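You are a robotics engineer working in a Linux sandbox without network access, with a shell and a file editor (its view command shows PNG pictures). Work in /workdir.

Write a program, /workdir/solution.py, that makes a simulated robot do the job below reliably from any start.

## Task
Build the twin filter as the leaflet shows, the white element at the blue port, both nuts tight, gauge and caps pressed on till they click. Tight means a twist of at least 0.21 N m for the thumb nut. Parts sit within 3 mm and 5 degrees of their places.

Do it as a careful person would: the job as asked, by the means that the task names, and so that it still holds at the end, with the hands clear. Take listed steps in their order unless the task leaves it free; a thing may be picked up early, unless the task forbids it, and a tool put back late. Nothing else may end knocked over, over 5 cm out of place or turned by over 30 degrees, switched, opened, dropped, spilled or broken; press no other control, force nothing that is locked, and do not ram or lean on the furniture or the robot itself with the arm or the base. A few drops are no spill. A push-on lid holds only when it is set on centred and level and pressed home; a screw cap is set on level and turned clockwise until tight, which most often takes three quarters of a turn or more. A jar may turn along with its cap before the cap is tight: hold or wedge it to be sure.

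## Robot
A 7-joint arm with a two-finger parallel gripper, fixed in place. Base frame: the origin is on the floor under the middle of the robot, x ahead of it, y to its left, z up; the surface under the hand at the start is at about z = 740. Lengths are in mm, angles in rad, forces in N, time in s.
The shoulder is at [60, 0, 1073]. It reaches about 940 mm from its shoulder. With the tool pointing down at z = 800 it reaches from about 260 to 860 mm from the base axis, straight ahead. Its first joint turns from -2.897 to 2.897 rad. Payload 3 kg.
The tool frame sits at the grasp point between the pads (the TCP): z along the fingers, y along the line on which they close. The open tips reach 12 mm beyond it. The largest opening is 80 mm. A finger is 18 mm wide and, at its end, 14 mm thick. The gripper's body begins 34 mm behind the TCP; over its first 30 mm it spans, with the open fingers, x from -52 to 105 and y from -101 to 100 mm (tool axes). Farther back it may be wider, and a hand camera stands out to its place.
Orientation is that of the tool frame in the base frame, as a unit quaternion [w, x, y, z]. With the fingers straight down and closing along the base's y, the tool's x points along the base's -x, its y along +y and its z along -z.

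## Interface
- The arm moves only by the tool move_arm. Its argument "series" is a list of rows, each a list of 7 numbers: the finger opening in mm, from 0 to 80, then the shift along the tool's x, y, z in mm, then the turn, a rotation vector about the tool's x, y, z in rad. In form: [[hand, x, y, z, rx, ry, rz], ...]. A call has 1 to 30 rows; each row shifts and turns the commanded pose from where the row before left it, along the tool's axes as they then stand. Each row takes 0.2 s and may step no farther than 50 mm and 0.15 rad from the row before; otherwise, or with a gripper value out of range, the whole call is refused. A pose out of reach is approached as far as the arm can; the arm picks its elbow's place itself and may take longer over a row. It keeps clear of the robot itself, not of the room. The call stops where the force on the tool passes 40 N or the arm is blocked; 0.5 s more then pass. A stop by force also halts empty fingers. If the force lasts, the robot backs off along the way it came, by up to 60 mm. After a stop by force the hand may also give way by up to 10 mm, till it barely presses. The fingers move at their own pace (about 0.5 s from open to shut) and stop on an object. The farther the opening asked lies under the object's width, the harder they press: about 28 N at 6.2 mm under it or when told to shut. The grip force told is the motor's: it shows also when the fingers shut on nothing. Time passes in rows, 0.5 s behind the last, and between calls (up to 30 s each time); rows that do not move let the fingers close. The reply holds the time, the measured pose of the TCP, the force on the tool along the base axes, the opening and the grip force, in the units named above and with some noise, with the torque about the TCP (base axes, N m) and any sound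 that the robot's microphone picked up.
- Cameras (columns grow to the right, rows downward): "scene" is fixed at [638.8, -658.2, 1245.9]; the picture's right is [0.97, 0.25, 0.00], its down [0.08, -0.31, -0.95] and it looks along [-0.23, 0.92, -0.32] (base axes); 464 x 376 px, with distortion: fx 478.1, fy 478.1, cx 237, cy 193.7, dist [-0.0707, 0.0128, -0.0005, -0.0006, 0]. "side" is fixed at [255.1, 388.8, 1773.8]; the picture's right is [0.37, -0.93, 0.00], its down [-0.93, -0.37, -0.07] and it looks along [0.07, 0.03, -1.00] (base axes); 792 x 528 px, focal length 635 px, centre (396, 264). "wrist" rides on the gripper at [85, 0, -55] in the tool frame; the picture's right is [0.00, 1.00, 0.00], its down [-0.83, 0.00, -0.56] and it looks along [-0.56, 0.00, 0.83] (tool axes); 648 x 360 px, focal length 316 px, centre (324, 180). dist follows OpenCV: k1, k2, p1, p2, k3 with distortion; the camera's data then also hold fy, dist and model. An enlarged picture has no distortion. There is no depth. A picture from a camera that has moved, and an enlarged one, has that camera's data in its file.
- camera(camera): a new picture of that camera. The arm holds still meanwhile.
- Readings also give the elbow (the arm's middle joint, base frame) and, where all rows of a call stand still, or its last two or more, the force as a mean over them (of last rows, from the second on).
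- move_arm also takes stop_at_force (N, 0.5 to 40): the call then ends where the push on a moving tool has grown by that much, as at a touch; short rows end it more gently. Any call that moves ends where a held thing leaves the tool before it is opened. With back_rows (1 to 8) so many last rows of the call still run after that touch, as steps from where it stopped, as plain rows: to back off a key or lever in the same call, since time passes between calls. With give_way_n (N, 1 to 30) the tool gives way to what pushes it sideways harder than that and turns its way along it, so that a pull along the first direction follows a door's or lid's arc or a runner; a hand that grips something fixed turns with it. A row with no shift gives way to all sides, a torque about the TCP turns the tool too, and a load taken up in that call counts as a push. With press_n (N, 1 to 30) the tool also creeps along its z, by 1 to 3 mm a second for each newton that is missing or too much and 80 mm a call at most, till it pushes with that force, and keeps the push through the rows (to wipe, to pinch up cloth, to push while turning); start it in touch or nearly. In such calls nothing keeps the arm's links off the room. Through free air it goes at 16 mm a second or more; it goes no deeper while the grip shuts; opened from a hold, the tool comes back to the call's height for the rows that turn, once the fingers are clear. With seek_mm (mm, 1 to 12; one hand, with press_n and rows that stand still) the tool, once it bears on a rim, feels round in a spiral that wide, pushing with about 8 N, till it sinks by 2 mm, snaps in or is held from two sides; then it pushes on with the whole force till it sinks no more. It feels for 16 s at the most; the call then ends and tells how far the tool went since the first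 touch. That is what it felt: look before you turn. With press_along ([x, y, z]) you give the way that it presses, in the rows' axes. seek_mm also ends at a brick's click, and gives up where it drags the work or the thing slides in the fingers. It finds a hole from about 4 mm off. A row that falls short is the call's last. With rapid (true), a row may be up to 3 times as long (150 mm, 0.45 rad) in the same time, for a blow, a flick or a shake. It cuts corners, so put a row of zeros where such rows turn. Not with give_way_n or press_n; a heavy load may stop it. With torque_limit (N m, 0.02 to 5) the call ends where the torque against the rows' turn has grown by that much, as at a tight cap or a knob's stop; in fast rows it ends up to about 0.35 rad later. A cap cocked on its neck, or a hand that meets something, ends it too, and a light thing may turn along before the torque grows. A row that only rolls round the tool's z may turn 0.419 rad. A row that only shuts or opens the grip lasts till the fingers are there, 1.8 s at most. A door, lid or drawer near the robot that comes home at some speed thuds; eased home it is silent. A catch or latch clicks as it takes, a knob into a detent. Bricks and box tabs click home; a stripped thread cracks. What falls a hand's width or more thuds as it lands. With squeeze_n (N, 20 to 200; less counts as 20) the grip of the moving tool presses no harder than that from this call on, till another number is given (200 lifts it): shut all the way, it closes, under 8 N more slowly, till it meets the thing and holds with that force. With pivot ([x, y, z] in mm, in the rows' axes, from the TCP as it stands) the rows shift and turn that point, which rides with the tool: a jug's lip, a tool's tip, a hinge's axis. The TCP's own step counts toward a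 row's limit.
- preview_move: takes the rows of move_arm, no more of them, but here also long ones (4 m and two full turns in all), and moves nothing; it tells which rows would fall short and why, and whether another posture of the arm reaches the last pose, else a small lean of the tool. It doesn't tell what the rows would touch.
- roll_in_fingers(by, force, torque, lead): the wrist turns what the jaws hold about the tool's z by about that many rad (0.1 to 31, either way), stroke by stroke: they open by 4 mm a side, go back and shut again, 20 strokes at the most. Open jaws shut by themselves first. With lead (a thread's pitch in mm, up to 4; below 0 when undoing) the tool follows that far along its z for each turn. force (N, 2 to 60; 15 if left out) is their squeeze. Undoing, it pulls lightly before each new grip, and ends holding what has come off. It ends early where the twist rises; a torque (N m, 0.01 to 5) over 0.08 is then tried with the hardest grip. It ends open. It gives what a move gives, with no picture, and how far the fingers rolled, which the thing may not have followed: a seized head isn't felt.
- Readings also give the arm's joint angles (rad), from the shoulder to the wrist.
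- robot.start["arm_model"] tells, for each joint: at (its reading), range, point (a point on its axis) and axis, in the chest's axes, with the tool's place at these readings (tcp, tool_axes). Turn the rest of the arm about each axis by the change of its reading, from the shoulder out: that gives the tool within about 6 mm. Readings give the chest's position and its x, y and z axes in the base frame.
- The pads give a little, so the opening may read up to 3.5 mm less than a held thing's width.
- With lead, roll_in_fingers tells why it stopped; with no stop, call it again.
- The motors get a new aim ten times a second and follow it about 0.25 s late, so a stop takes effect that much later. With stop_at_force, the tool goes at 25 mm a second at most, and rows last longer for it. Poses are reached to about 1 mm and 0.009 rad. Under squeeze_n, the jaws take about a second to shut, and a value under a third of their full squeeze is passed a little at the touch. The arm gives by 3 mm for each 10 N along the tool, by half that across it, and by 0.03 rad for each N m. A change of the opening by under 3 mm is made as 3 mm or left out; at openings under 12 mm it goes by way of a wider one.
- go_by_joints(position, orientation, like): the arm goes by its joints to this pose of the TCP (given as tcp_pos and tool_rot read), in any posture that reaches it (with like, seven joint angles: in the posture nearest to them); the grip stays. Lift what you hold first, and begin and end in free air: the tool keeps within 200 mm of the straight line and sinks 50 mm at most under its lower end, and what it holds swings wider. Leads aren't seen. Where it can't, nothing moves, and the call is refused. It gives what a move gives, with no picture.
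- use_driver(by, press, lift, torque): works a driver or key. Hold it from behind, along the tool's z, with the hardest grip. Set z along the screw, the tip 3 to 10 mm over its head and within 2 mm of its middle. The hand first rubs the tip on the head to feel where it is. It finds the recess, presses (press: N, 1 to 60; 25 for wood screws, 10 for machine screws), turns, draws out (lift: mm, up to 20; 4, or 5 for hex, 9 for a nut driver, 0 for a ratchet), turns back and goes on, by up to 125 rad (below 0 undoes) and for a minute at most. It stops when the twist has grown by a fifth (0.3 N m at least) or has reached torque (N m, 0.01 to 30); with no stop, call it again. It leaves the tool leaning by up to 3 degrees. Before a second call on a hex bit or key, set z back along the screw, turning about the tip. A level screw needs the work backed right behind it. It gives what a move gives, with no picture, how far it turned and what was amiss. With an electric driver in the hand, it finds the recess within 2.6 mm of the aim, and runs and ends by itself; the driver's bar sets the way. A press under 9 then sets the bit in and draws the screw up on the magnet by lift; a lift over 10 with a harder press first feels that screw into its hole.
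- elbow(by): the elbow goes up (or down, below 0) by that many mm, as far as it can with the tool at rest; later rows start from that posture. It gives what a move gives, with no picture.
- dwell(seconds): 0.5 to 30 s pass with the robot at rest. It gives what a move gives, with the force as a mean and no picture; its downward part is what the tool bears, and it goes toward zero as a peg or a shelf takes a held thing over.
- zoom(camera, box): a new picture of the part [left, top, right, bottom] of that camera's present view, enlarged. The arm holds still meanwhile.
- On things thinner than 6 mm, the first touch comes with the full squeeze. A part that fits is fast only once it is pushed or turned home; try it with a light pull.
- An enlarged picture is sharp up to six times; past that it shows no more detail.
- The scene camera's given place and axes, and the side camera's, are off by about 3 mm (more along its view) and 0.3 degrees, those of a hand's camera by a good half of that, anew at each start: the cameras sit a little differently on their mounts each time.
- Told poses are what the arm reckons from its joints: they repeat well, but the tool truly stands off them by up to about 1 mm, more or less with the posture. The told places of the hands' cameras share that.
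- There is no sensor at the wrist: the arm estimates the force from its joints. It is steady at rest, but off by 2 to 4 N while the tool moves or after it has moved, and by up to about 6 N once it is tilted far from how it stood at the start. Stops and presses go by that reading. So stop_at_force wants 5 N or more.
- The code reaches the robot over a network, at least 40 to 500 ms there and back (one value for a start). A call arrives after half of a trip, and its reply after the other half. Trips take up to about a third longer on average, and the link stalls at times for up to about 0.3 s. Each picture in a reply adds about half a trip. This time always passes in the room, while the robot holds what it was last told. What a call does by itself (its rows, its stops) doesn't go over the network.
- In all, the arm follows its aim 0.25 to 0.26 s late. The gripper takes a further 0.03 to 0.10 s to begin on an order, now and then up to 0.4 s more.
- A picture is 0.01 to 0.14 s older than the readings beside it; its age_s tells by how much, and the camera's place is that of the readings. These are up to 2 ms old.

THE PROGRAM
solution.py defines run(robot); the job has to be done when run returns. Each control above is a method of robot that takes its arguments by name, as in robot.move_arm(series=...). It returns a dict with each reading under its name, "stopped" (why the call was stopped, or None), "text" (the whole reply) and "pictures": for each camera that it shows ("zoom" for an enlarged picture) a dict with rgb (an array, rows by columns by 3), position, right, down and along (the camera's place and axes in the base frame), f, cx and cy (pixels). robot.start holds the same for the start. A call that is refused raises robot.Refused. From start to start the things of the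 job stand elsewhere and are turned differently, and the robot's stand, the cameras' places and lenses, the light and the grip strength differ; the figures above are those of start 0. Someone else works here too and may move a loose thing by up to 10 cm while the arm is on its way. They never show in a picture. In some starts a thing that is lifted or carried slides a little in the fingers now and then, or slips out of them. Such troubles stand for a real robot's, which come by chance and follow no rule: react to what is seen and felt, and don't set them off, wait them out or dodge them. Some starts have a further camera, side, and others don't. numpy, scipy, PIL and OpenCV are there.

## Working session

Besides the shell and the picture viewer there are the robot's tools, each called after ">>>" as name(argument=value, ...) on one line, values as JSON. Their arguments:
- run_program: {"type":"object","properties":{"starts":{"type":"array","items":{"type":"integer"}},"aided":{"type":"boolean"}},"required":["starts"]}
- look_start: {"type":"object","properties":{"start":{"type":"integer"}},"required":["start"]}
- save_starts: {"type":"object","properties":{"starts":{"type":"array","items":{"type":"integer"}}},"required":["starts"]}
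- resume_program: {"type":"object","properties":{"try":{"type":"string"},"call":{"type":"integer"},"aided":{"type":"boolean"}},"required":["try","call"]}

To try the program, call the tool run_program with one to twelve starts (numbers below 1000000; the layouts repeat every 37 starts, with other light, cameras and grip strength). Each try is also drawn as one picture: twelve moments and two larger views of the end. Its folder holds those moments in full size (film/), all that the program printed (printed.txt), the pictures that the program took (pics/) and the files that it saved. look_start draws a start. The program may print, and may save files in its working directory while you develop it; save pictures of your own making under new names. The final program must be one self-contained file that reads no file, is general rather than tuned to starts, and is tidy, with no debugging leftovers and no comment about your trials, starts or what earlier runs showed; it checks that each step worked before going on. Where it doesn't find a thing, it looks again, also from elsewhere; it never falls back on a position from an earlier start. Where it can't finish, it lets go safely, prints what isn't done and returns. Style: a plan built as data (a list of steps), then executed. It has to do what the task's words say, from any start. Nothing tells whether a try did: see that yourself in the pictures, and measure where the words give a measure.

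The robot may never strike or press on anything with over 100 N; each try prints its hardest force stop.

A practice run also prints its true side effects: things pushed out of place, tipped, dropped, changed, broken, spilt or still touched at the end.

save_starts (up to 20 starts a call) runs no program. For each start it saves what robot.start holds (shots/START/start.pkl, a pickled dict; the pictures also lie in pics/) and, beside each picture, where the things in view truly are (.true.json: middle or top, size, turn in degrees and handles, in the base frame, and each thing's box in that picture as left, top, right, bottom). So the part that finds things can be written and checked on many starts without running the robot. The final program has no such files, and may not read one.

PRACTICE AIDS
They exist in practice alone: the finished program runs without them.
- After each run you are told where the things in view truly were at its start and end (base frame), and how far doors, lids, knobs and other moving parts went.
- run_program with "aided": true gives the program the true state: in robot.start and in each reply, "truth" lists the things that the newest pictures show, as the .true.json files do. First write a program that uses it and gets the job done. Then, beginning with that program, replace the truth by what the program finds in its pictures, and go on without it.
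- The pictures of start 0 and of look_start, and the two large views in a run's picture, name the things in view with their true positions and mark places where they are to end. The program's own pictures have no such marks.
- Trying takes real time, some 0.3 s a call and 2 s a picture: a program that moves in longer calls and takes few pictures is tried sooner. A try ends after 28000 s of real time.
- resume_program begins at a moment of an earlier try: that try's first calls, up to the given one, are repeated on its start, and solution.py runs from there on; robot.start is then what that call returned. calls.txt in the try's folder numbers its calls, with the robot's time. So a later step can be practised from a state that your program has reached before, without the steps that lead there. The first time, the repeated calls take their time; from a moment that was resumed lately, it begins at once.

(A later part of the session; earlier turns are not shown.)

```bash
cd /workdir; cat dev/main.py
```

```text
"""Builds the twin filter, by the hand camera and the arm's sense of force.

Lengths are in mm, angles in rad and forces in N; places are in the base frame.
"""
from dataclasses import dataclass
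from functools import lru_cache

import cv2
import numpy as np
from scipy.optimize import least_squares
from scipy.spatial.transform import Rotation

# ------------------------------------------------------------------ the kit and the plan

BENCH = 740.0
INF = np.inf


@dataclass(frozen=True)
class Kind:
    """A kind of part. All are round and wait upright."""
    name: str
    radius: float
    height: float
    grip: float      # how far under its top face the TCP takes it
    circles: tuple   # its edges seen from above: (radius, depth under the top face)
    face: tuple      # the radii between which its colour is read
    colour: tuple    # the bounds of that colour, as View.tones gives it
    count: int = 1
    foot: float = BENCH


WHITE = ((0.35, -0.3, -0.25), (INF, -0.06, 0.25))
STEEL = ((-0.5, -0.3, -0.25), (INF, -0.07, 0.25))
BLACK = ((-INF, -0.3, -0.25), (0.15, -0.07, 0.25))
SHADE = ((-INF, -0.17, -0.25), (-0.1, INF, 0.25))
BRASS = ((-0.3, -0.2, 0.0), (INF, INF, INF))
BLUE = ((-INF, -INF, -INF), (INF, INF, -0.35))
RED = ((-INF, -INF, 0.35), (INF, -0.2, INF))

RING = Kind("seal ring", 29, 4, -4.5, ((27, 2),), (26, 28), RED, 2, 753)
CORE = Kind("support core", 10, 55, 1, ((10, 0), (5, 0)), (6.5, 9), STEEL, 2)
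WHITE_ELEMENT = Kind("white element", 21, 55, 1, ((21, 0), (11, 0)), (13, 19), WHITE)
BLACK_ELEMENT = Kind("black element", 21, 55, 1, ((21, 0), (11, 0)), (13, 19), BLACK)
TUBE = Kind("tube", 28, 70, 6, ((28, 0), (25.5, 0)), (0, 22), SHADE, 2)
LID = Kind("lid", 28, 16, 1, ((28, 0), (4.75, 0)), (8, 25), STEEL, 2)
NUT = Kind("thumb nut", 15, 17, 2, ((15, 0), (4, 0)), (7, 13), BRASS, 2)
GAUGE = Kind("gauge", 19, 33, -1, ((19, 0), (16.5, 0)), (0, 13), WHITE)
BLUE_CAP = Kind("blue cap", 10.5, 22, 0, ((10.3, 0),), (0, 8), BLUE)
RED_CAP = Kind("red cap", 10.5, 22, 0, ((10.3, 0),), (0, 8), RED)
KINDS = (RING, CORE, WHITE_ELEMENT, BLACK_ELEMENT, TUBE, LID, NUT, GAUGE, BLUE_CAP, RED_CAP)


@dataclass(frozen=True)
class Site:
    """A stud or a nipple on the manifold."""
    name: str
    at: tuple        # along and across the manifold, from its middle
    top: float       # the height of its tip
    radius: float
    tip: tuple       # the edges of its tip and of its foot, as Kind.circles
    foot: tuple


PLATE, PLATE_TOP = (145, 50), 766
BOSS_RADIUS, BOSS_TOP = 24.3, 777
STUD = (863, 4, ((3, 0), (4, 1)), ((22.5, 86), (24.3, 87.8)))
PORT = (785, 7, ((5.3, 0), (6.8, 1.5)), ((12, 15),))
BLUE_PORT = Site("blue port", (-118, 12), *PORT)
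BLUE_STUD = Site("stud at the blue port", (-55, 12), *STUD)
GAUGE_PORT = Site("gauge port", (0, -30), 785, 5, ((3.3, 0), (4.8, 1.5)), ())
RED_STUD = Site("stud at the red port", (55, 12), *STUD)
RED_PORT = Site("red port", (118, 12), *PORT)
SITES = (BLUE_PORT, BLUE_STUD, GAUGE_PORT, RED_STUD, RED_PORT)


@dataclass(frozen=True)
class Step:
    action: str      # the method of Job that fits the part
    kind: Kind
    site: Site
    top: float       # the height of the part's top face once it is home


PLAN = [
    Step("hook_on", RING, BLUE_STUD, 770),
    Step("hook_on", RING, RED_STUD, 770),
    Step("slide_on", CORE, BLUE_STUD, 832),
    Step("slide_on", CORE, RED_STUD, 832),
    Step("slide_on", WHITE_ELEMENT, BLUE_STUD, 832),
    Step("slide_on", BLACK_ELEMENT, RED_STUD, 832),
    Step("slide_on", TUBE, BLUE_STUD, 840),
    Step("slide_on", TUBE, RED_STUD, 840),
    Step("slide_on", LID, BLUE_STUD, 849),
    Step("slide_on", LID, RED_STUD, 849),
    Step("screw_on", NUT, BLUE_STUD, 866),
    Step("screw_on", NUT, RED_STUD, 866),
    Step("press_on", GAUGE, GAUGE_PORT, 804),
    Step("press_on", BLUE_CAP, BLUE_PORT, 793),
    Step("press_on", RED_CAP, RED_PORT, 793),
]

TRIES = 5            # for each step
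NUT_TORQUE = 0.35    # N m
NUT_PITCH = 1.25
RING_LEAN = 0.6      # lets the stud pass the hand while a ring goes down it
CLEAR = 880.0        # over everything on the manifold
CRUISE = 955.0       # the TCP's height on the way


class Setback(Exception):
    """Something didn't go as meant."""


# ------------------------------------------------------------------ geometry

UP = np.array([0.0, 0.0, 1.0])


def turn(vector):
    return Rotation.from_rotvec(vector).as_matrix()


def unit(angle):
    return np.array([np.cos(angle), np.sin(angle)])


def attitude(yaw, lean=0.0):
    """Tool axes with the camera side toward yaw, and the fingers leaning that way."""
    x = np.array([*unit(yaw), 0.0])
    return np.stack([x, np.cross(x, UP), -UP], 1) @ turn([0, lean, 0])


def yaw_and_lean(axes):
    yaw = np.arctan2(axes[0, 1], -axes[1, 1])
    return yaw, np.arctan2(axes[:2, 2] @ unit(yaw), -axes[2, 2])


def on_manifold(pose, at):
    """The place of a point of a manifold that stands at pose (x, y, yaw)."""
    return pose[:2] + at[0] * unit(pose[2]) + at[1] * unit(pose[2] + np.pi / 2)


def shell(x0, x1, y0, y1, z0, z1):
    """Points on the sides and the front of a box in the tool frame."""
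    ticks = [np.linspace(a, b, int((b - a) / 7) + 2) for a, b in ((x0, x1), (y0, y1), (z0, z1))]
    points = np.stack(np.meshgrid(*ticks, indexing="ij"), -1)
    outer = np.ones(points.shape[:3], bool)
    outer[1:-1, 1:-1, :-1] = False
    return points[outer]


CAMERA = np.array([85.0, 0.0, -55.0])
BODY = np.vstack([shell(*box) for box in (
    (-18, 18, -102, 102, -45, -35), (-21, 21, -102, 102, -70, -62), (-25, 25, -102, 102, -95, -88),
    (-52, -29, -16, 16, -84, -46), (88, 102, -13, 13, -56, -49), (76, 111, -13, 13, -84, -58),
    (30, 80, -6, 6, -84, -72), (-44, 44, -30, 30, -114, -108))])
FINGER = np.vstack([shell(*box) for box in (
    (-9.5, 9.5, 0, 14.5, -7, 12), (-11, 11, 8, 21, -20, -8), (-11, 11, 12, 27, -34, -18))])


def hand_points(opening):
    finger = FINGER + [0, opening / 2, 0]
    return np.vstack([BODY, finger, finger * [1, -1, 1]])


# ------------------------------------------------------------------ seeing

class View:
    """A picture of the hand camera, and where it was taken from."""

    def __init__(self, picture, tool_axes, mount):
        self.picture, self.tool_axes = picture, tool_axes
        self.logs = np.log(picture["rgb"].astype(np.float32) + 10)
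        self.correct(mount)

    def correct(self, mount):
        """Allows for the camera's shift and turn on its mount (tool axes)."""
        told, tool = self.picture, self.tool_axes
        axes = np.array([told["right"], told["down"], told["along"]]) @ tool @ turn(-mount[3:]) @ tool.T
        lens = np.array([[told["f"], 0, told["cx"] - 0.5], [0, told["f"], told["cy"] - 0.5], [0, 0, 1]])
        self.eye = told["position"] + tool @ mount[:3]
        self.matrix = lens @ axes

    def project(self, points):
        rays = (points - self.eye) @ self.matrix.T
        return rays[..., :2] / rays[..., 2:]

    def ground(self, pixels, z):
        """The points at height z that these pixels show."""
        rays = np.insert(pixels, 2, 1, -1) @ np.linalg.inv(self.matrix).T
        return self.eye + rays * (z - self.eye[2]) / rays[..., 2:]

    def edges(self, centre, blur):
        """How strongly edges run across each direction, from 0 to 1, at a scale of blur mm."""
        sigma = max(1.0, blur * self.picture["f"] / np.linalg.norm(centre - self.eye))
        xx, yy, xy = gradient_products(cv2.GaussianBlur(self.logs, (0, 0), sigma))
        peak = cv2.dilate(xx + yy, np.ones((2 * int(1.5 * sigma) + 1,) * 2))
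        return cv2.merge([xx - yy, 2 * xy]) / (peak + (0.04 / sigma) ** 2)[..., None]

    def cord(self, centre):
        """The same for the middle line of a red cord as thick as a seal ring's."""
        sigma = 2.3 * self.picture["f"] / np.linalg.norm(centre - self.eye)
        red = cv2.GaussianBlur(np.clip((self.logs[..., 0] - self.logs[..., 1] - 0.3) * 5, 0, 1), (0, 0), sigma)
        xx, yy, xy = (cv2.Sobel(red, -1, *order) / 4 for order in ((2, 0), (0, 2), (1, 1)))
        return cv2.merge([yy - xx, -2 * xy]) * sigma ** 2 / 0.45


def gradient_products(image):
    gx, gy = cv2.Scharr(image, -1, 1, 0) / 32, cv2.Scharr(image, -1, 0, 1) / 32
    return (gx * gx).sum(-1), (gy * gy).sum(-1), (gx * gy).sum(-1)


def fit(views, circles, centre, spans, axes=attitude(0)):
    """Fits coaxial circles to the edges in the views.

    It searches by spans along the three axes and, in mm at the rim, in tilt about the second.
    It gives the centre, the tilt and the share of the outline that was found.
    """
    rim = circles[0][0]
    angle = np.linspace(0, 2 * np.pi, 48, endpoint=False)
    points = np.vstack([np.c_[r * unit(angle).T, np.full(48, depth)] for r, depth in circles])
    along = np.tile(np.c_[unit(angle + np.pi / 2).T, np.zeros(48)], (len(circles), 1))
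    best, spans, share = np.zeros(4), np.array(spans, float), 0
    for step in (1.6, 0.5, 0.2) if circles is RING.circles else (0.8, 0.2):
        ticks = [np.arange(-np.ceil(s / step), np.ceil(s / step) + 1) * step for s in spans]
        tries = best + np.stack(np.meshgrid(*ticks), -1).reshape(-1, 4)
        tilted = axes @ turn(np.outer(tries[:, 3] / rim, [0, 1, 0]))
        places = (centre + tries[:, :3] @ axes.T)[:, None] + points @ tilted.transpose(0, 2, 1)
        scores = 0
        for view in views:
            pixels = view.project(places)
            way = view.project(places + 0.1 * along @ tilted.transpose(0, 2, 1)) - pixels
            double = 2 * np.arctan2(way[..., 1], way[..., 0]) + np.pi
            field = view.cord(centre) if circles is RING.circles else view.edges(centre, 0.65 * step)
            seen = cv2.remap(field, pixels.astype(np.float32), None, cv2.INTER_LINEAR)
            scores = scores + (seen[..., 0] * np.cos(double) + seen[..., 1] * np.sin(double)).mean(1)
        best, spans = tries[scores.argmax()], np.minimum(spans, 1.25 * step)
        share = max(share, scores.max() / len(views))
    return centre + axes @ best[:3], best[3] / rim, share


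class Overview(View):
    """A whole picture from high up, with its colours taken against the bench's green."""
    FINGERS = np.array([[278, 252], [378, 252], [386, 300], [440, 360], [216, 360], [270, 300]])

    def __init__(self, picture, tool_axes, mount):
        super().__init__(picture, tool_axes, mount)
        red, green, blue = cv2.split(self.logs)
        tones = cv2.merge([(red + green + blue) / 3, green - (red + blue) / 2, red - blue])
        soft = cv2.blur(tones, (3, 3))
        greens = (soft[..., 1] > 0.09) & (np.abs(soft[..., 2]) < 0.3)
        bench = np.median(soft[greens], 0) if greens.sum() > 2000 else np.float32([4.7, 0.17, 0])
        self.tones = tones - bench      # lightness, greenness and warmth
        light, greenness, warmth = cv2.split(soft - bench)
        self.valid = np.pad(np.ones(np.subtract(light.shape, 4), np.float32), 2)
        cv2.fillPoly(self.valid, [self.FINGERS], 0)
        self.bare = self.valid * ((greenness > -0.085) & (np.abs(warmth) < 0.2) & (light < 0.5))


class Chart:
    """The bench from above, put together from overviews."""
    CELL = 1.5

    def __init__(self, views):
        self.views = views
        eyes = np.array([view.eye[:2] for view in views])
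        self.corner = eyes.min(0) - 440
        self.size = tuple(((eyes.max(0) + 440 - self.corner) / self.CELL).astype(int))
        y, x = np.mgrid[-36:37, -36:37].astype(np.float32) * self.CELL
        self.radius, self.angle = np.hypot(x, y), np.arctan2(y, x)

    def place(self, row, column):
        return self.corner + self.CELL * np.stack([column, row], -1)

    def read(self, image, places):
        column, row = np.clip((places[..., :2] - self.corner) / self.CELL, 0, np.subtract(self.size, 1)).T
        return image[row.astype(int), column.astype(int)]

    def flatten(self, view, image, z):
        cells = np.c_[self.CELL * np.eye(3)[:, :2], [*self.corner, z] - view.eye]
        return cv2.warpPerspective(image, view.matrix @ cells, self.size,
                                   flags=cv2.INTER_LINEAR | cv2.WARP_INVERSE_MAP)

    @lru_cache(maxsize=1)
    def layer(self, z):
        """The mean over the views, at height z, of edge directions, bare bench and tones."""
        total, weight = 0, 1e-3
        for view in self.views:
            tones = self.flatten(view, view.tones, z)
            valid = cv2.erode(self.flatten(view, view.valid, z), None)[..., None]
            xx, yy, xy = gradient_products(tones)
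            strength = xx + yy + 0.04 ** 2
            total = total + valid * cv2.merge([(xx - yy) / strength, 2 * xy / strength,
                                               self.flatten(view, view.bare, z), *cv2.split(tones)])
            weight = weight + valid
        total = total / weight
        return total[..., :2], total[..., 2], total[..., 3:]

    def band(self, image, inner, outer):
        kernel = np.float32((self.radius >= inner) & (self.radius <= outer))
        return cv2.filter2D(image, -1, kernel / kernel.sum())

    def sightings(self, kind):
        """The likeliest places of upright parts of a kind, as (score, kind, top)."""
        z = kind.foot + kind.height
        edges, bare, tones = self.layer(z)
        score = 0
        radii = (25, 29) if kind is RING else [radius for radius, _ in kind.circles]
        for radius in radii:
            ring = np.exp(-(self.radius - radius) ** 2 / 2)
            ring /= ring.sum() * len(radii)
            score += cv2.filter2D(edges[..., 0], -1, ring * np.cos(2 * self.angle))
            score += cv2.filter2D(edges[..., 1], -1, ring * np.sin(2 * self.angle))
        colour = self.band(tones, *kind.face)
        score *= ((colour > kind.colour[0]) & (colour < kind.colour[1])).all(-1)
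        if kind is not RING:
            score *= self.band(bare, kind.radius + 5, kind.radius + 20) > 0.25
        found = []
        while score.max() > 0.42 and len(found) < 8:
            row, column = np.unravel_index(score.argmax(), score.shape)
            found.append((score.max(), kind, np.array([*self.place(row, column), z])))
            cv2.circle(score, (int(column), int(row)), 12, 0, -1)
        return found

    def rails(self, ring):
        """The direction of the rack under a ring, or None where the ring lies on the bench."""
        edges, bare, _ = self.layer(RING.foot - 5)
        if self.read(self.band(bare, 0, 20), ring) > 0.5:
            return None
        best = (0, None)
        strip = np.mgrid[-25:106:3, -46:47].reshape(2, -1).T      # the rack runs on to one side of the ring
        for angle in np.radians(np.arange(0, 360, 6)):
            field = self.read(edges, on_manifold(np.array([*ring[:2], angle]), strip.T[..., None])).mean(0)
            best = max(best, (-field @ unit(2 * angle), np.arctan2(-field[1], -field[0]) / 2))
        return best[1]

    def manifold(self):
        """The pose of the plate: a rectangle with bare bench round it, blue at its first end."""
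< truncated lines 341-602 >
...isses, [*manifold, *mount], loss="soft_l1", f_scale=0.3,
                                   x_scale=[1, 1, 0.01, 1, 1, 1, 0.005, 0.005, 0.005])
            manifold, mount = result.x[:3], result.x[3:]
            errors = np.abs(misses(result.x))
        if np.percentile(errors, 75) > 0.6:
            raise Setback("the manifold doesn't look as it should")
        self.manifold, arm.mount = manifold, mount

    def look_pose(self, point, axes, z):
        """The pose at height z in which the camera looks down on a point as steeply as it can."""
        yaw, lean = yaw_and_lean(axes)
        camera = axes @ CAMERA
        aside = (z + camera[2] - point[2]) * np.tan(max(0.0, 0.3 - lean))
        return np.array([*(point[:2] + aside * unit(yaw) - camera[:2]), z]), axes

    def find(self, circles, point, span):
        """Where these circles are seen near a point, or None."""
        reach = max(radius + depth * 0.5 for radius, depth in circles) + span + 3
        view = self.arm.zoom(point, reach)
        if view is None:
            return None
        found, _, share = fit([view], circles, point, (span, span, 0, 0))
        return found if share > self.FOUND else None

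    # -------------------------------------------------------------- making room

    def posts(self, but=None):
        """What stands on the bench, as upright cylinders (x, y, radius, top)."""
        posts = [(*part.top[:2], part.kind.radius + 1.5, part.top[2]) for part in self.loose if part is not but]
        posts += [(*self.tip(site)[:2], site.radius, site.top) for site in SITES if site is not but]
        posts += [(*self.tip(step.site)[:2], step.kind.radius, step.top) for step in self.done]
        posts += [(*on_manifold(self.manifold, (x, y)), 20, PLATE_TOP)
                  for x in np.linspace(-128, 128, 12) for y in (-32, 0, 32)]
        return np.array(posts)

    def gaps(self, at, axes, hand, posts):
        """What the hand has to spare in a pose: to each post, to the scenery and in its reach."""
        points = at + hand @ axes.T
        aside = np.linalg.norm(points[:, None, :2] - posts[:, :2], axis=2) - posts[:, 2]
        above = points[:, None, 2] - posts[:, 3]
        gaps = np.where((aside > 0) & (above > 0), np.hypot(aside, above), np.maximum(aside, above))
        heights = self.chart.read(self.heights, points)
        over = (points[:, 2] - heights) * np.where(heights > BENCH, 0.5, 4.0)
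        return [*gaps.min(0), over.min(), self.arm.reach_to_spare(at, axes)]

    def best_attitude(self, poses_for, opening, lean, but=None, across=None):
        """The attitude with most room in all the poses that poses_for gives for it, and that room.

        With across, the fingers have to close along that direction.
        """
        arm, hand = self.arm, hand_points(opening)
        place = poses_for(attitude(0, lean))[0][0]
        posts = self.posts(but)
        posts = posts[np.linalg.norm(posts[:, :2] - place[:2], axis=1) < 240]
        now = arm.polar(arm.at, arm.axes)[3]
        options = []
        for yaw in np.arange(0, 2 * np.pi, 0.07) if across is None else (across + np.pi / 2, across - np.pi / 2):
            axes = attitude(yaw, lean)
            poses = poses_for(axes)
            twists = [arm.polar(*pose)[3] for pose in poses]
            if arm.TWISTS[0] < min(twists) and max(twists) < arm.TWISTS[1]:
                gaps = np.min([self.gaps(*pose, hand, posts) for pose in poses], 0)
                over_scenery = (self.chart.read(self.heights, poses[0][0] + hand @ axes.T) > BENCH).mean()
                cost = (np.maximum(12 - gaps, 0) ** 2).sum() + 30 * over_scenery + abs(twists[0] - now)
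                options.append((cost, gaps.min(), axes))
        _, room, axes = min(options, key=lambda option: option[0], default=(INF, -INF, attitude(0)))
        return axes, room

    # -------------------------------------------------------------- taking a part

    @staticmethod
    def grip_point(kind, axes):
        """Where the middle of a part's top face is to be in the tool frame."""
        return np.array([0.0, 26.8 if kind is RING else 0.0, -kind.grip])

    @staticmethod
    def width(kind):
        return 4.0 if kind is RING else 2.0 * kind.radius

    def plan_grasp(self, part):
        """The attitude in which to take a part, upright if there is room, and that room."""
        def poses_for(axes):
            at = part.top - axes @ self.grip_point(part.kind, axes)
            return (at, axes), (np.array([*at[:2], 860]), axes), self.look_pose(part.top, axes, CLEAR + 15)
        options = []
        ways = [(0.0, part.rails)] * (part.rails is not None) + [(lean, None) for lean in (0.0, 0.35, 0.55, 0.75)]
        for lean, across in ways:
            options.append(self.best_attitude(poses_for, self.width(part.kind) + 12, lean, part, across))
            if options[-1][1] > 3:
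                break
        return max(options, key=lambda option: option[1])

    def grasp(self, part, axes):
        arm, kind = self.arm, part.kind
        arm.opening = self.width(kind) + 12
        arm.travel(*self.look_pose(part.top, axes, CLEAR + 15))
        top = self.find(kind.circles, part.top, 8)
        if top is None:
            raise Setback(f"the {kind.name} isn't where it was")
        part.top = top
        at = top - axes @ self.grip_point(kind, axes)
        arm.go((np.array([*at[:2], CLEAR + 15]), axes), (np.array([*at[:2], top[2] + 26]), axes), stride=35)
        again = self.find(kind.circles, top, 4)
        if again is None or np.linalg.norm(again - top) > 3:
            raise Setback(f"the {kind.name} has moved")
        if kind is RING:
            arm.go((at + 9 * UP, axes), stride=15)
            arm.move((at, axes), stride=1.5, stop_at_force=5)
        elif not arm.move((at + 10 * UP, axes), (at, axes), stride=12, stop_at_force=12):
            raise Setback(f"the fingers met something over the {kind.name}")
        arm.hold(0)
        if not self.holds(kind):
            raise Setback(f"the fingers didn't close on the {kind.name}")
        self.loose.remove(part)
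        part.top, part.lean = (top - arm.at) @ arm.axes, yaw_and_lean(arm.axes)[1]
        part.top[1] = self.grip_point(kind, axes)[1]
        self.held = part
        part.first_seen = self.see_held(3)

    def holds(self, kind):
        return -3.8 < self.arm.gap - self.width(kind) < 1.5 if kind is not RING else 1.5 < self.arm.gap < 7

    def see_held(self, span):
        """The held part's top (tool frame) and lean as the camera sees them, and the share seen."""
        arm, part = self.arm, self.held
        top = arm.at + arm.axes @ part.top
        view = arm.zoom(top, part.kind.radius + span + 2)
        top, tilt, share = fit([view], part.kind.circles, top, (span, 2.4 * (part.kind is RING), span, part.kind.radius * span / 30),
                               arm.axes @ turn([0, -part.lean, 0]))
        return (top - arm.at) @ arm.axes, part.lean - tilt, share

    def check_held(self):
        """Makes sure that the part is still held, and allows for any slide in the fingers."""
        part = self.held
        if not self.holds(part.kind):
            self.held = None
            raise Setback(f"the {part.kind.name} slipped out")
        top, lean, share = self.see_held(8)
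        slide, tilt = top - part.first_seen[0], lean - part.first_seen[1]
        if share > self.FOUND and (np.linalg.norm(slide) > 1.2 or abs(tilt) > 0.06):
            part.top, part.lean, part.first_seen = part.top + slide, part.lean + tilt, (top, lean, share)

    def let_go(self):
        self.arm.hold(self.width(self.held.kind) + 9)
        self.held = None

    def set_aside(self):
        """Stands the held part on a free spot that the hand reaches well."""
        arm, part = self.arm, self.held
        spots = np.array([arm.pose(bearing, radius, BENCH + part.kind.height, 0, 0)[0]
                          for bearing in np.arange(-2.2, 2.2, 0.04) for radius in range(380, 720, 20)])
        free = np.minimum(self.chart.read(self.free, spots), 90)
        for post in self.posts():
            free = np.minimum(free, np.linalg.norm(spots[:, :2] - post[:2], axis=1) - post[2])
        top = spots[np.argmax(free - 0.05 * np.linalg.norm(spots - arm.at, axis=1))]
        axes, _ = self.best_attitude(lambda axes: [(top - axes @ part.top, axes)], self.width(part.kind) + 9, part.lean)
        arm.travel(top - axes @ part.top + 50 * UP, axes)
        self.check_held()
        axes = attitude(yaw_and_lean(axes)[0], part.lean)
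        at = top - axes @ part.top
        arm.go((at + 8 * UP, axes), stride=20)
        arm.move((at - 5 * UP, axes), stride=3, stop_at_force=6)
        self.let_go()
        self.loose.append(Part(part.kind, top))
        arm.rise(CLEAR + 15)

    def take(self, kind):
        """Takes a part with the hand upright; one that can't be had so is first brought nearer."""
        for _ in range(3):
            parts = [part for part in self.loose if part.kind is kind]
            if not parts:
                raise Setback(f"no {kind.name} was found")
            plans = [(part, *self.plan_grasp(part)) for part in parts]
            part, axes, room = max(plans, key=lambda plan: min(plan[2], 14) - 20 * yaw_and_lean(plan[1])[1])
            self.grasp(part, axes)
            self.arm.rise(self.arm.at[2] + 30)
            if abs(part.lean) < 0.1:
                return
            self.set_aside()
        raise Setback(f"there is no room to take the {kind.name}")

    # -------------------------------------------------------------- fitting a part

    def aim(self, step, lean, top):
        """Carries the held part over its site; gives the site's place as seen there and the hand's yaw."""
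        arm, part, site = self.arm, self.held, step.site
        z = CLEAR + max(12, part.top[2] + part.kind.height) + 30 * np.sin(abs(lean))

        def poses_for(axes):
            at = np.array([*self.tip(site)[:2], top]) - axes @ part.top
            return (at, axes), self.look_pose(self.tip(site), axes, z)
        axes, _ = self.best_attitude(poses_for, self.width(part.kind) + 9, lean, site)
        arm.travel(*poses_for(axes)[1])
        self.check_held()
        below = [done for done in self.done if done.site is site and done.kind is not RING]
        if below:
            seen = self.find(below[-1].kind.circles, np.array([*self.tip(site)[:2], below[-1].top]), 6)
        else:
            seen = self.find(site.foot + site.tip, self.tip(site), 6)
        tip = seen is not None and self.find(site.tip, np.array([*seen[:2], site.top]), 2)
        if tip is None or tip is False:
            raise Setback(f"the {site.name} isn't where it was")
        self.manifold[:2] += (tip - self.tip(site))[:2] / 2
        return (seen if step.kind in (WHITE_ELEMENT, BLACK_ELEMENT) else tip)[:2], yaw_and_lean(axes)[0]

    def lower(self, step, top):
        """Lowers the held part over its site till its top is at this height, feeling for the way if need be."""
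        arm, part = self.arm, self.held
        place, yaw = self.aim(step, part.lean, top)
        axes = attitude(yaw, part.lean)

        def pose(height):
            return np.array([*place, height]) - axes @ part.top, axes

        def short():
            return (arm.at + arm.axes @ part.top)[2] - top
        mouth = step.site.top + part.kind.height
        arm.go((np.array([*pose(0)[0][:2], arm.at[2]]), axes), pose(mouth + 10), stride=30)
        arm.sounds = ""
        arm.move(pose(mouth + 5), pose(top - 3), stride=8, stop_at_force=9)
        for _ in range(3):
            if short() < (6 if step.action == "press_on" else 1.8):
                return
            arm.hold(rows=4, press_n=12, seek_mm=3, press_along=[float(v) for v in -UP @ arm.axes])
        raise Setback(f"the {part.kind.name} doesn't go onto the {step.site.name}")

    def check_home(self, step):
        """Looks from two sides at how high the part sits."""
        arm = self.arm
        top = np.array([*self.tip(step.site)[:2], step.top])
        axes = attitude(yaw_and_lean(arm.axes)[0])
        arm.rise(CLEAR + 35)
        arm.go((np.array([*top[:2], CLEAR + 35]), axes))
        views = [arm.zoom(top, step.kind.radius + 10)]
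        arm.go(self.look_pose(top, axes, CLEAR + 35))
        views.append(arm.zoom(top, step.kind.radius + 10))
        seen, _, share = fit(views, step.kind.circles, top, (3, 3, 6, 0))
        return share > self.FOUND and abs(seen[2] - step.top) < (4.5 if step.kind is RING else 2.5)

    def hook_on(self, step):
        """Takes a ring down the stud aslant, hooks its low side round the boss and lets it swing home."""
        arm, part = self.arm, self.held
        tilt = RING_LEAN - part.lean
        top = PLATE_TOP + 8.5 + 27 * np.sin(tilt)
        place, yaw = self.aim(step, RING_LEAN, top)
        axes = attitude(yaw, RING_LEAN)
        middle = part.top + [0, 0, 2]
        hooked = np.array([*(place - (BOSS_RADIUS + 2 - 27 * np.cos(tilt)) * unit(yaw)), top - 2]) - axes @ middle
        wide = hooked - [*(2 * unit(yaw)), 0]
        arm.go((np.array([*wide[:2], arm.at[2]]), axes), (wide + 95 * UP, axes), stride=30)
        if not arm.move((wide + 85 * UP, axes), (wide, axes), (hooked, axes), stride=8, stop_at_force=9):
            raise Setback("the ring doesn't go down the stud")
        self.let_go()

    def slide_on(self, step):
        self.lower(step, step.top)
        self.let_go()

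    def screw_on(self, step):
        arm = self.arm
        self.lower(step, step.top + 8)
        for _ in range(5):
            arm.note(arm.robot.roll_in_fingers(by=31, torque=NUT_TORQUE, lead=NUT_PITCH))
            arm.aimed = arm.axes
            if arm.stopped:
                break
        tight = "torque" in str(arm.stopped)
        self.let_go()
        if not tight:
            raise Setback("the nut doesn't get tight")

    def press_on(self, step):
        arm = self.arm
        self.lower(step, step.top)
        for force in (25, 30):
            arm.hold(rows=8, press_n=force, press_along=[float(v) for v in -UP @ arm.axes])
            if arm.sounds:
                break
        self.let_go()

    def perform(self, step):
        if not self.held:
            self.take(step.kind)
        getattr(self, step.action)(step)
        self.check_home(step)
        self.done.append(step)


def run(robot):
    job = Job(robot)
    job.arm.opening = 0
    job.survey()
    for step in PLAN:
        for attempt in range(TRIES):
            try:
                job.perform(step)
                break
            except Setback as setback:
                print(f"{step.kind.name}: {setback}")
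                if not job.held:
                    job.arm.hold(min(80, job.arm.gap + 10))
                job.arm.rise(CRUISE)
                if not job.held:
                    job.arm.opening = 0
                    job.survey()
        else:
            return
    job.arm.rise(CRUISE + 60)
```

```bash
cd /workdir; cat dev/hooks.py; cat dev/ed.py; cat dev/t_ring.py; ls runs | tail -20; ls dev
```

```text
# ---- dev hooks
import builtins, pickle, traceback, functools, time as _time
np.set_printoptions(precision=2,suppress=True,linewidth=220)
_log=open('log.txt','w'); _S=dict(truth=[],t=0,fits=[],job=None,n=0)
def log(*a): builtins.print(f"{_S['t']:6.1f}",*a,file=_log,flush=True)
def print(*a): log('PRINT',*a); builtins.print(*a)
_NAMES={'white element':'white filter element','black element':'black filter element','tube':'polished tube','lid':'tube lid','gauge':'pressure gauge','blue cap':'blue port cap','red cap':'red port cap'}
class _Robot:
    def __init__(s,r): s.r=r; s.start=r.start; s.Refused=r.Refused
    def __getattr__(s,k):
        f=getattr(s.r,k)
        def g(**kw):
            r=f(**kw); _S['t']=r.get('t',_S['t']); _S['n']+=1
            if r.get('truth'): _S['truth']=r['truth']
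            if k not in('zoom','camera'):
                opt={a:b for a,b in kw.items() if a not in('series','press_along')}
                if opt or r['stopped'] or r.get('heard') or not np.any(np.array(kw['series'])[:,1:]):
                    ex={a:r[a] for a in('heard','fingers rolled','strokes') if a in r}
                    log('   #%d'%_S['n'],k[:4],opt or '',np.array(r['tcp_pos']),'F',r['wrist_force'],'gap',r['finger_gap'],(r['stopped'] or '')[:50],ex or '')
                _S['q']=r['joint angles']
                for a in r:
                    if a.startswith('out of reach'): log('   SHORT #%d'%_S['n'],r[a],r['joint angles'])
            return r
        return g
def _near(name,p):
    L=[t for t in _S['truth'] if t['name']==_NAMES.get(name,name)]
    if not L: return ''
    t=min(L,key=lambda t:np.linalg.norm(np.array(t['centre'])-p)); return f"truth d {np.array(t['centre'][:2])-p[:2]} z {t['foot_top_z']} tilt {t['tilt']}"
_fit=fit
def fit(views,circles,centre,spans,axes=attitude(0)):
    out=_fit(views,circles,centre,spans,axes); fr=traceback.extract_stack()[-2].name
    if fr not in('<listcomp>','calibrate'): log('   fit',fr,circles[0],'d',(out[0]-centre)@axes if fr=='see_held' else out[0]-centre,'tilt %.3f share %.2f'%out[1:])
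    if KEEP: _S['fits'].append(dict(who=fr,pics=[{**v.picture,'rgb':cv2.imencode('.jpg',v.picture['rgb'],[1,95])[1]} for v in views],tools=[v.tool_axes for v in views],mount=_S['job'].arm.mount,circles=circles,centre=centre,spans=spans,axes=axes,out=out,t=_S['t']))
    return out
def _wrap(name,after):
    f=getattr(Job,name)
    def g(s,*a,**k):
        _S['job']=s
        if name=='perform': log('STEP #%d'%_S['n'],a[0].kind.name,a[0].site.name,_S.get('q'))
        t0=_time.process_time(); r=f(s,*a,**k); after(s,r,_time.process_time()-t0,*a); return r
    setattr(Job,name,g)
_wrap('perform',lambda s,r,dt,*a:None)
_wrap('survey',lambda s,r,dt,*a:(log('survey cpu %.1f'%dt,len(s.loose),[(p.kind.name[:7],*p.top[:2].round().astype(int).tolist()) for p in s.loose]),KEEP and _S['fits'].append(dict(who='survey',pics=[{**v.picture,'rgb':cv2.imencode('.png',v.picture['rgb'])[1]} for v in s.chart.views],tools=[v.tool_axes for v in s.chart.views],mount=s.arm.mount))))
_wrap('calibrate',lambda s,r,dt,*a:log('cal',a[0],'->',s.manifold,s.arm.mount*[1,1,1,1e3,1e3,1e3],_near('filter manifold',np.array([*s.manifold[:2],800]))))
_wrap('best_attitude',lambda s,r,dt,*a:log('  att twist/lean',s.arm.polar(*a[0](r[0])[0])[[1,3,4]],'room %.1f cpu %.1f'%(r[1],dt)))
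_wrap('grasp',lambda s,r,dt,*a:log('  grasped',s.held.top,'seen',s.held.first_seen[0],_near(s.held.kind.name,s.arm.at+s.arm.axes@s.held.top)))
_wrap('check_held',lambda s,r,dt,*a:log('  held',s.held.top,'%.2f'%s.held.lean,'top z %.1f'%(s.arm.at+s.arm.axes@s.held.top)[2],_near(s.held.kind.name,s.arm.at+s.arm.axes@s.held.top)))
_wrap('check_home',lambda s,r,dt,*a:log('  HOME' if r else '  NOT HOME',a[0].kind.name,_near(a[0].kind.name,np.array([*s.tip(a[0].site)[:2],a[0].top]))))
_run=run; KEEP=True
def run(robot):
    try: _run(_Robot(robot))
    except Exception: log(traceback.format_exc()); raise
    finally: KEEP and pickle.dump(_S['fits'],open('fits.pkl','wb'))
s=open('/workdir/dev/main.py').read()
def rep(a,b):
    global s
    assert s.count(a)==1,(s.count(a),a); s=s.replace(a,b)
def between(a,b,new):
    global s
    assert s.count(a)==1,(s.count(a),a); i=s.index(a); j=s.index(b,i); s=s[:i]+new+s[j:]
def save(): open('/workdir/dev/main.py','w').write(s)
PLAN[:]=PLAN[:2]; TRIES=2
009_start13
009_start14
009_start17
009_start3
009_start4
009_start5
009_start8
009_start9
010_start0
011_start0
011_start5
012_start0
012_start2
012_start5
012_start8
013_start5
014_start11
014_start14
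014_start3
014_start5
base.py
crops.py
e1.py
e2.py
e3.py
e4.py
e5.py
e6.py
e7.py
ed.py
fit2.py
fitgeo.py
handgrid.py
hooks.py
m0.py
main.py
off.py
q1.py
q2.py
q3.py
sheet.py
stats.py
sv.py
t_ring.py
truth.py
v1.py
v2.py
```

```bash
cd /workdir; sed -n 338,606p dev/main.py
```

```text
    def manifold(self):
        """The pose of the plate: a rectangle with bare bench round it, blue at its first end."""
        _, bare, tones = self.layer(PLATE_TOP)
        coarse = cv2.resize(bare, None, fx=0.5, fy=0.5, interpolation=cv2.INTER_AREA)
        offsets = np.mgrid[-60:61, -60:61][::-1].transpose(1, 2, 0) * 2 * self.CELL
        best = (0.45, None)
        for yaw in np.radians(np.arange(0, 180, 2)):
            outside = np.maximum(np.abs(offsets @ unit(yaw)) - PLATE[0],
                                 np.abs(offsets @ unit(yaw + np.pi / 2)) - PLATE[1])
            border, inside = (outside > 0) & (outside < 12), (outside < 0) & (outside > -12)
            score = cv2.filter2D(coarse, -1, np.float32(border / border.sum() - inside / inside.sum()))
            if score.max() > best[0]:
                row, column = np.unravel_index(score.argmax(), score.shape)
                best = (score.max(), np.array([*self.place(2 * row + 0.5, 2 * column + 0.5), yaw]))
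        if best[1] is None:
            return None
        warmth = self.band(tones[..., 2], 0, 14)

        def contrast(pose):
            ports = np.array([on_manifold(pose, port.at) for port in (BLUE_PORT, RED_PORT)])
            return np.diff(self.read(warmth, ports))[0]
        return max(best[1], best[1] + [0, 0, np.pi], key=contrast)

    def scenery(self, manifold, hub):
        """How far each cell lies within bare bench, and the height of large things such as the leaflet."""
        def disc(diameter):
            return cv2.getStructuringElement(cv2.MORPH_ELLIPSE, (int(diameter / self.CELL) | 1,) * 2)
        def shifted(image, way):
            return cv2.warpAffine(image, np.c_[np.eye(2), way / self.CELL], self.size)

        def anywhere(masks):
            return np.uint8(np.max([self.flatten(view, mask, BENCH) for view, mask in masks], 0) > 0.5)
        bare = anywhere((view, view.bare) for view in self.views)
        _, labels, stats, _ = cv2.connectedComponentsWithStats(cv2.morphologyEx(bare, cv2.MORPH_OPEN, disc(10)))
        cells = np.argwhere(labels == 1 + stats[1:, cv2.CC_STAT_AREA].argmax())
        ways = self.place(*cells.T) - hub
        back = ways[np.linalg.norm(ways, axis=1).argmin()]
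        back /= np.linalg.norm(back)
        bench = cv2.fillConvexPoly(np.zeros_like(bare), cv2.convexHull(np.int32(cells[:, ::-1])), 1)
        tall = (bench | shifted(bench, 200 * back)) & anywhere((view, view.valid) for view in self.views) & (1 - bare)
        tones = self.layer(BENCH)[2]
        tall[(tones[..., 0] < -0.2) & (tones[..., 2] > -0.25)] = 0
        plate = [on_manifold(manifold, np.add(PLATE, 15) * way) for way in ((1, 1), (1, -1), (-1, -1), (-1, 1))]
        cv2.fillConvexPoly(tall, np.int32((plate - self.corner) / self.CELL), 0)
        tall = cv2.morphologyEx(tall, cv2.MORPH_CLOSE, disc(8))
        tall &= cv2.dilate(cv2.morphologyEx(tall, cv2.MORPH_OPEN, disc(66)), disc(32))
        tall = cv2.dilate(cv2.morphologyEx(tall, cv2.MORPH_CLOSE, disc(40)), disc(10))
        heights, deep = BENCH + 15.0 * tall, tall
        for depth in range(4, 132, 4):      # the leaflet leans back, away from the robot
            deep = deep & shifted(tall, depth * back)
            heights += 8 * deep
        return cv2.distanceTransform(bare & bench, cv2.DIST_L2, 5) * self.CELL, heights


# ------------------------------------------------------------------ the arm

class Arm:
    """Moves the hand between poses of the base frame, and takes pictures with it."""
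    TWISTS = (-1.7, 3.3)     # the range of the hand's yaw, from where the camera faces the robot

    def __init__(self, robot):
        self.robot = robot
        self.sounds = ""
        self.note(robot.start)
        self.aimed = self.axes       # the commanded attitude, along which the rows are counted
        self.opening = min(80.0, self.gap)
        self.shoulder = np.add(robot.start["chest position"], robot.start["arm_model"]["point"][0])
        self.mount = np.zeros(6)
        self.lens = View(robot.start["pictures"]["wrist"], self.axes, self.mount).matrix @ self.axes

    def note(self, reply):
        w, *xyz = reply["tool_rot"]
        self.at, self.axes = np.array(reply["tcp_pos"], float), Rotation.from_quat([*xyz, w]).as_matrix()
        self.gap, self.stopped = reply["finger_gap"], reply.get("stopped")
        self.sounds += str(reply.get("heard", ""))
        return reply

    def polar(self, at, axes):
        """A pose as bearing, radius and height about the shoulder, and the hand's twist and lean."""
        x, y = at[:2] - self.shoulder[:2]
        bearing, (yaw, lean) = np.arctan2(y, x), yaw_and_lean(axes)
        twist = (yaw - bearing - np.pi + 2.35) % (2 * np.pi) - 2.35
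        return np.array([bearing, np.hypot(x, y), at[2], twist, lean])

    def pose(self, bearing, radius, z, twist, lean):
        at = np.array([*(self.shoulder[:2] + radius * unit(bearing)), z])
        return at, attitude(bearing + np.pi + twist, lean)

    def reach_to_spare(self, at, axes):
        """How far a pose lies within what the elbow and the wrist allow, in mm."""
        way = at - 210 * axes[:, 2] - self.shoulder
        outward = way - (way @ axes[:, 2]) * axes[:, 2]
        wrist = way - 88 * outward / np.linalg.norm(outward)
        distance, level = np.linalg.norm(wrist), np.linalg.norm(wrist[:2])
        at_wrist = np.arccos(np.clip((393 ** 2 + distance ** 2 - 327 ** 2) / (2 * 393 * distance), -1, 1))
        forearm = np.arctan2(level, -wrist[2]) - at_wrist - 0.21       # from straight down
        bend = forearm - np.arctan2(axes[:2, 2] @ wrist[:2] / level, -axes[2, 2])
        return min(717 - distance, distance - 200, 60 * (bend + 0.45))

    def move(self, *poses, stride=45.0, **options):
        """Goes straight from pose to pose, and tells whether it got through."""
        at, axes, rows = self.at, self.aimed, []
        for goal, goal_axes in poses:
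            spin = Rotation.from_matrix(axes.T @ goal_axes).as_rotvec()
            count = int(np.ceil(max(1, np.linalg.norm(goal - at) / stride, np.linalg.norm(spin) / 0.14)))
            for _ in range(count):
                rows.append([float(v) for v in (self.opening, *((goal - at) / count @ axes), *(spin / count))])
                axes = axes @ turn(spin / count)
            at = goal
        for first in range(0, len(rows), 30):
            self.note(self.robot.move_arm(series=rows[first:first + 30], **options))
            if self.stopped:
                break
        off = Rotation.from_matrix(axes.T @ self.axes).as_rotvec()
        self.aimed = axes @ turn(off * (0.3 if np.linalg.norm(off) < 0.02 else 1))
        return not self.stopped and np.linalg.norm(self.at - at) < 6 + 0.25 * len(rows)

    def go(self, *poses, stride=45.0):
        """A move through free air."""
        if not self.move(*poses, stride=stride):
            raise Setback(f"the arm didn't get through ({self.stopped or 'out of reach'})")

    def sweep(self, *corners):
        """Goes round the shoulder from one polar pose to the next."""
        here, poses = self.polar(self.at, self.axes), []
        for there in corners:
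            way = there - here
            length = np.linalg.norm([way[0] * max(here[1], there[1]), way[1], way[2]])
            count = int(np.ceil(max(length / 44, np.hypot(way[0] + way[3], way[4]) / 0.135)))
            poses += [self.pose(*(here + way * (i + 1) / count)) for i in range(count)]
            here = there
        self.go(*poses)

    def travel(self, at, axes):
        """Goes up, round the shoulder at a middling radius, and down to a pose."""
        here, there = self.polar(self.at, self.axes), self.polar(at, axes)
        z = max(CRUISE, min(here[2], there[2]))
        corners = np.array([here, here, there, there, there])
        corners[:4, 2] = np.maximum(corners[:4, 2], z)
        if abs(here[0] - there[0]) > 0.1:
            corners[1:3, 1] = np.clip(corners[1:3, 1], 380, 620)
        self.sweep(*corners)

    def rise(self, z):
        self.go((np.array([*self.at[:2], max(z, self.at[2])]), self.axes), stride=30)

    def hold(self, opening=None, rows=2, **options):
        """Stands still, while the fingers move or the tool presses."""
        self.opening = self.opening if opening is None else opening
        self.note(self.robot.move_arm(series=[[float(self.opening), 0, 0, 0, 0, 0, 0]] * rows, **options))

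    def overview(self):
        return Overview(self.robot.camera(camera="wrist")["pictures"]["wrist"], self.axes, self.mount)

    def zoom(self, point, radius):
        """An enlarged picture of what lies within radius of a point, if that is in sight."""
        u, v, depth = self.lens @ ((point - self.at) @ self.axes - CAMERA)
        u, v, half = u / depth, v / depth, max(30, radius * 330 / depth)
        if not (depth > 0 and 10 < u < 638 and 10 < v < 350):
            return None
        box = [max(0, u - 1.8 * half), max(0, v - half), min(648, u + 1.8 * half), min(360, v + half)]
        reply = self.robot.zoom(camera="wrist", box=[float(edge) for edge in box])
        return View(reply["pictures"]["zoom"], self.axes, self.mount)


# ------------------------------------------------------------------ the job

@dataclass(eq=False)
class Part:
    kind: Kind
    top: np.ndarray           # the middle of its top face: in the tool frame while it is held
    rails: float = None       # for a ring on its rack: the direction of the rails
    lean: float = 0.0         # while it is held: the hand's lean at which it is upright
    first_seen: tuple = None  # while it is held: how the camera saw it as it was taken


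class Job:
    FOUND = 0.4      # the share of an outline that counts as seeing it

    def __init__(self, robot):
        self.arm = Arm(robot)
        self.done = []           # steps
        self.loose = []          # parts on the bench
        self.held = None
        self.manifold = None     # its pose
        self.chart = self.free = self.heights = None

    # -------------------------------------------------------------- finding things

    def survey(self, shift=0.0):
        """Looks over the whole bench from above, and finds the manifold and the loose parts."""
        arm, views = self.arm, []
        start = arm.polar(arm.at, arm.axes)
        arm.sweep(np.array([*start[:2], max(start[2], CRUISE), *start[3:]]),
                  np.array([start[0], 570, 1110, *start[3:]]))
        ahead, seen, station = {0}, set(), 0
        while ahead:
            station = min(ahead, key=lambda k: abs(k - station) + 0.1 * k)
            seen.add(station)
            bearing = start[0] + 0.35 * (station + shift)
            arm.sweep(np.array([bearing, 570, 1110, np.pi / 2, 0.6]))
            views.append(arm.overview())
            bench = views[-1].ground(np.argwhere(views[-1].bare[::4, ::4])[:, ::-1] * 4.0, BENCH)
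            ways = (bench - arm.shoulder)[:, :2] @ [1, 1j] / np.exp(1j * bearing)
            for side, beyond in ((-1, 0.25), (1, -0.05)):       # the fingers hide part of the second side
                goes_on = ((np.abs(ways) < 900) & (side * np.angle(ways) > beyond)).sum() > 300
                if abs(bearing + 0.35 * side) < 2.4 and (goes_on or not any(v.bare.mean() > 0.1 for v in views)):
                    ahead.add(station + side)
            ahead -= seen
        self.chart = Chart(views)
        manifold = self.chart.manifold()
        if manifold is None:
            raise Setback("the manifold wasn't found")
        self.free, self.heights = self.chart.scenery(manifold, arm.shoulder[:2])
        self.loose = self.sort_out(manifold)
        if self.manifold is None or max(np.linalg.norm(self.tip(s, manifold) - self.tip(s)) for s in SITES) > 5:
            self.calibrate(manifold)

    def sort_out(self, manifold):
        """Gives each spot off the manifold to the missing part that fits it best."""
        missing = {kind: kind.count - sum(step.kind is kind for step in self.done) for kind in KINDS}
        if self.held:
            missing[self.held.kind] -= 1
        sightings = [one for kind in KINDS if missing[kind] for one in self.chart.sightings(kind)]
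        parts = []
        for _, kind, top in sorted(sightings, key=lambda one: -one[0]):
            way = top[:2] - manifold[:2]
            on_plate = (np.abs([way @ unit(manifold[2]), way @ unit(manifold[2] + np.pi / 2)]) < PLATE).all()
            taken = any(np.linalg.norm((top - part.top)[:2]) < 0.8 * (kind.radius + part.kind.radius) for part in parts)
            if missing[kind] and not on_plate and not taken:
                missing[kind] -= 1
                parts.append(Part(kind, top, self.chart.rails(top) if kind is RING else None))
        return parts

    def tip(self, site, manifold=None):
        return np.array([*on_manifold(self.manifold if manifold is None else manifold, site.at), site.top])

    def landmark(self, site):
        """The edges of the highest thing at a site, and their height."""
        marks = [(step.kind.circles, step.top) for step in self.done if step.site is site]
        return max([(site.tip, site.top), *marks], key=lambda mark: mark[1])

    def calibrate(self, manifold):
        """Measures the manifold from four sides and, the first time, how the camera sits on the hand."""
        arm, shots = self.arm, []
        bearing, radius = arm.polar(np.array([*manifold[:2], 0]), arm.axes)[:2]
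        for twist in (3.1, 1.57, 0.0, -1.5):
            arm.travel(*arm.pose(bearing, radius, CRUISE, twist, 0.0))
            for site in SITES:
                circles, z = self.landmark(site)
                view = arm.zoom(np.array([*on_manifold(manifold, site.at), z]), circles[0][0] + 15)
                shots += [(site, circles, z, view)] if view else []
        mount, firmness = arm.mount, 1 if self.manifold is None else 100
        for span in (8, 1.5):
            pixels = [view.project(fit([view], circles, np.array([*on_manifold(manifold, site.at), z]),
                                       (span, span, 0, 0))[0]) for site, circles, z, view in shots]

            def misses(guess):
                errors = [(guess[3:] - arm.mount) * np.repeat([0.05, 30], 3) * firmness]
                for (site, _, z, view), pixel in zip(shots, pixels):
                    view.correct(guess[3:])
                    errors.append(view.ground(pixel, z)[:2] - on_manifold(guess[:3], site.at))
                return np.concatenate(errors)
            result = least_squares(misses, [*manifold, *mount], loss="soft_l1", f_scale=0.3,
                                   x_scale=[1, 1, 0.01, 1, 1, 1, 0.005, 0.005, 0.005])
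            manifold, mount = result.x[:3], result.x[3:]
            errors = np.abs(misses(result.x))
        if np.percentile(errors, 75) > 0.6:
            raise Setback("the manifold doesn't look as it should")
```

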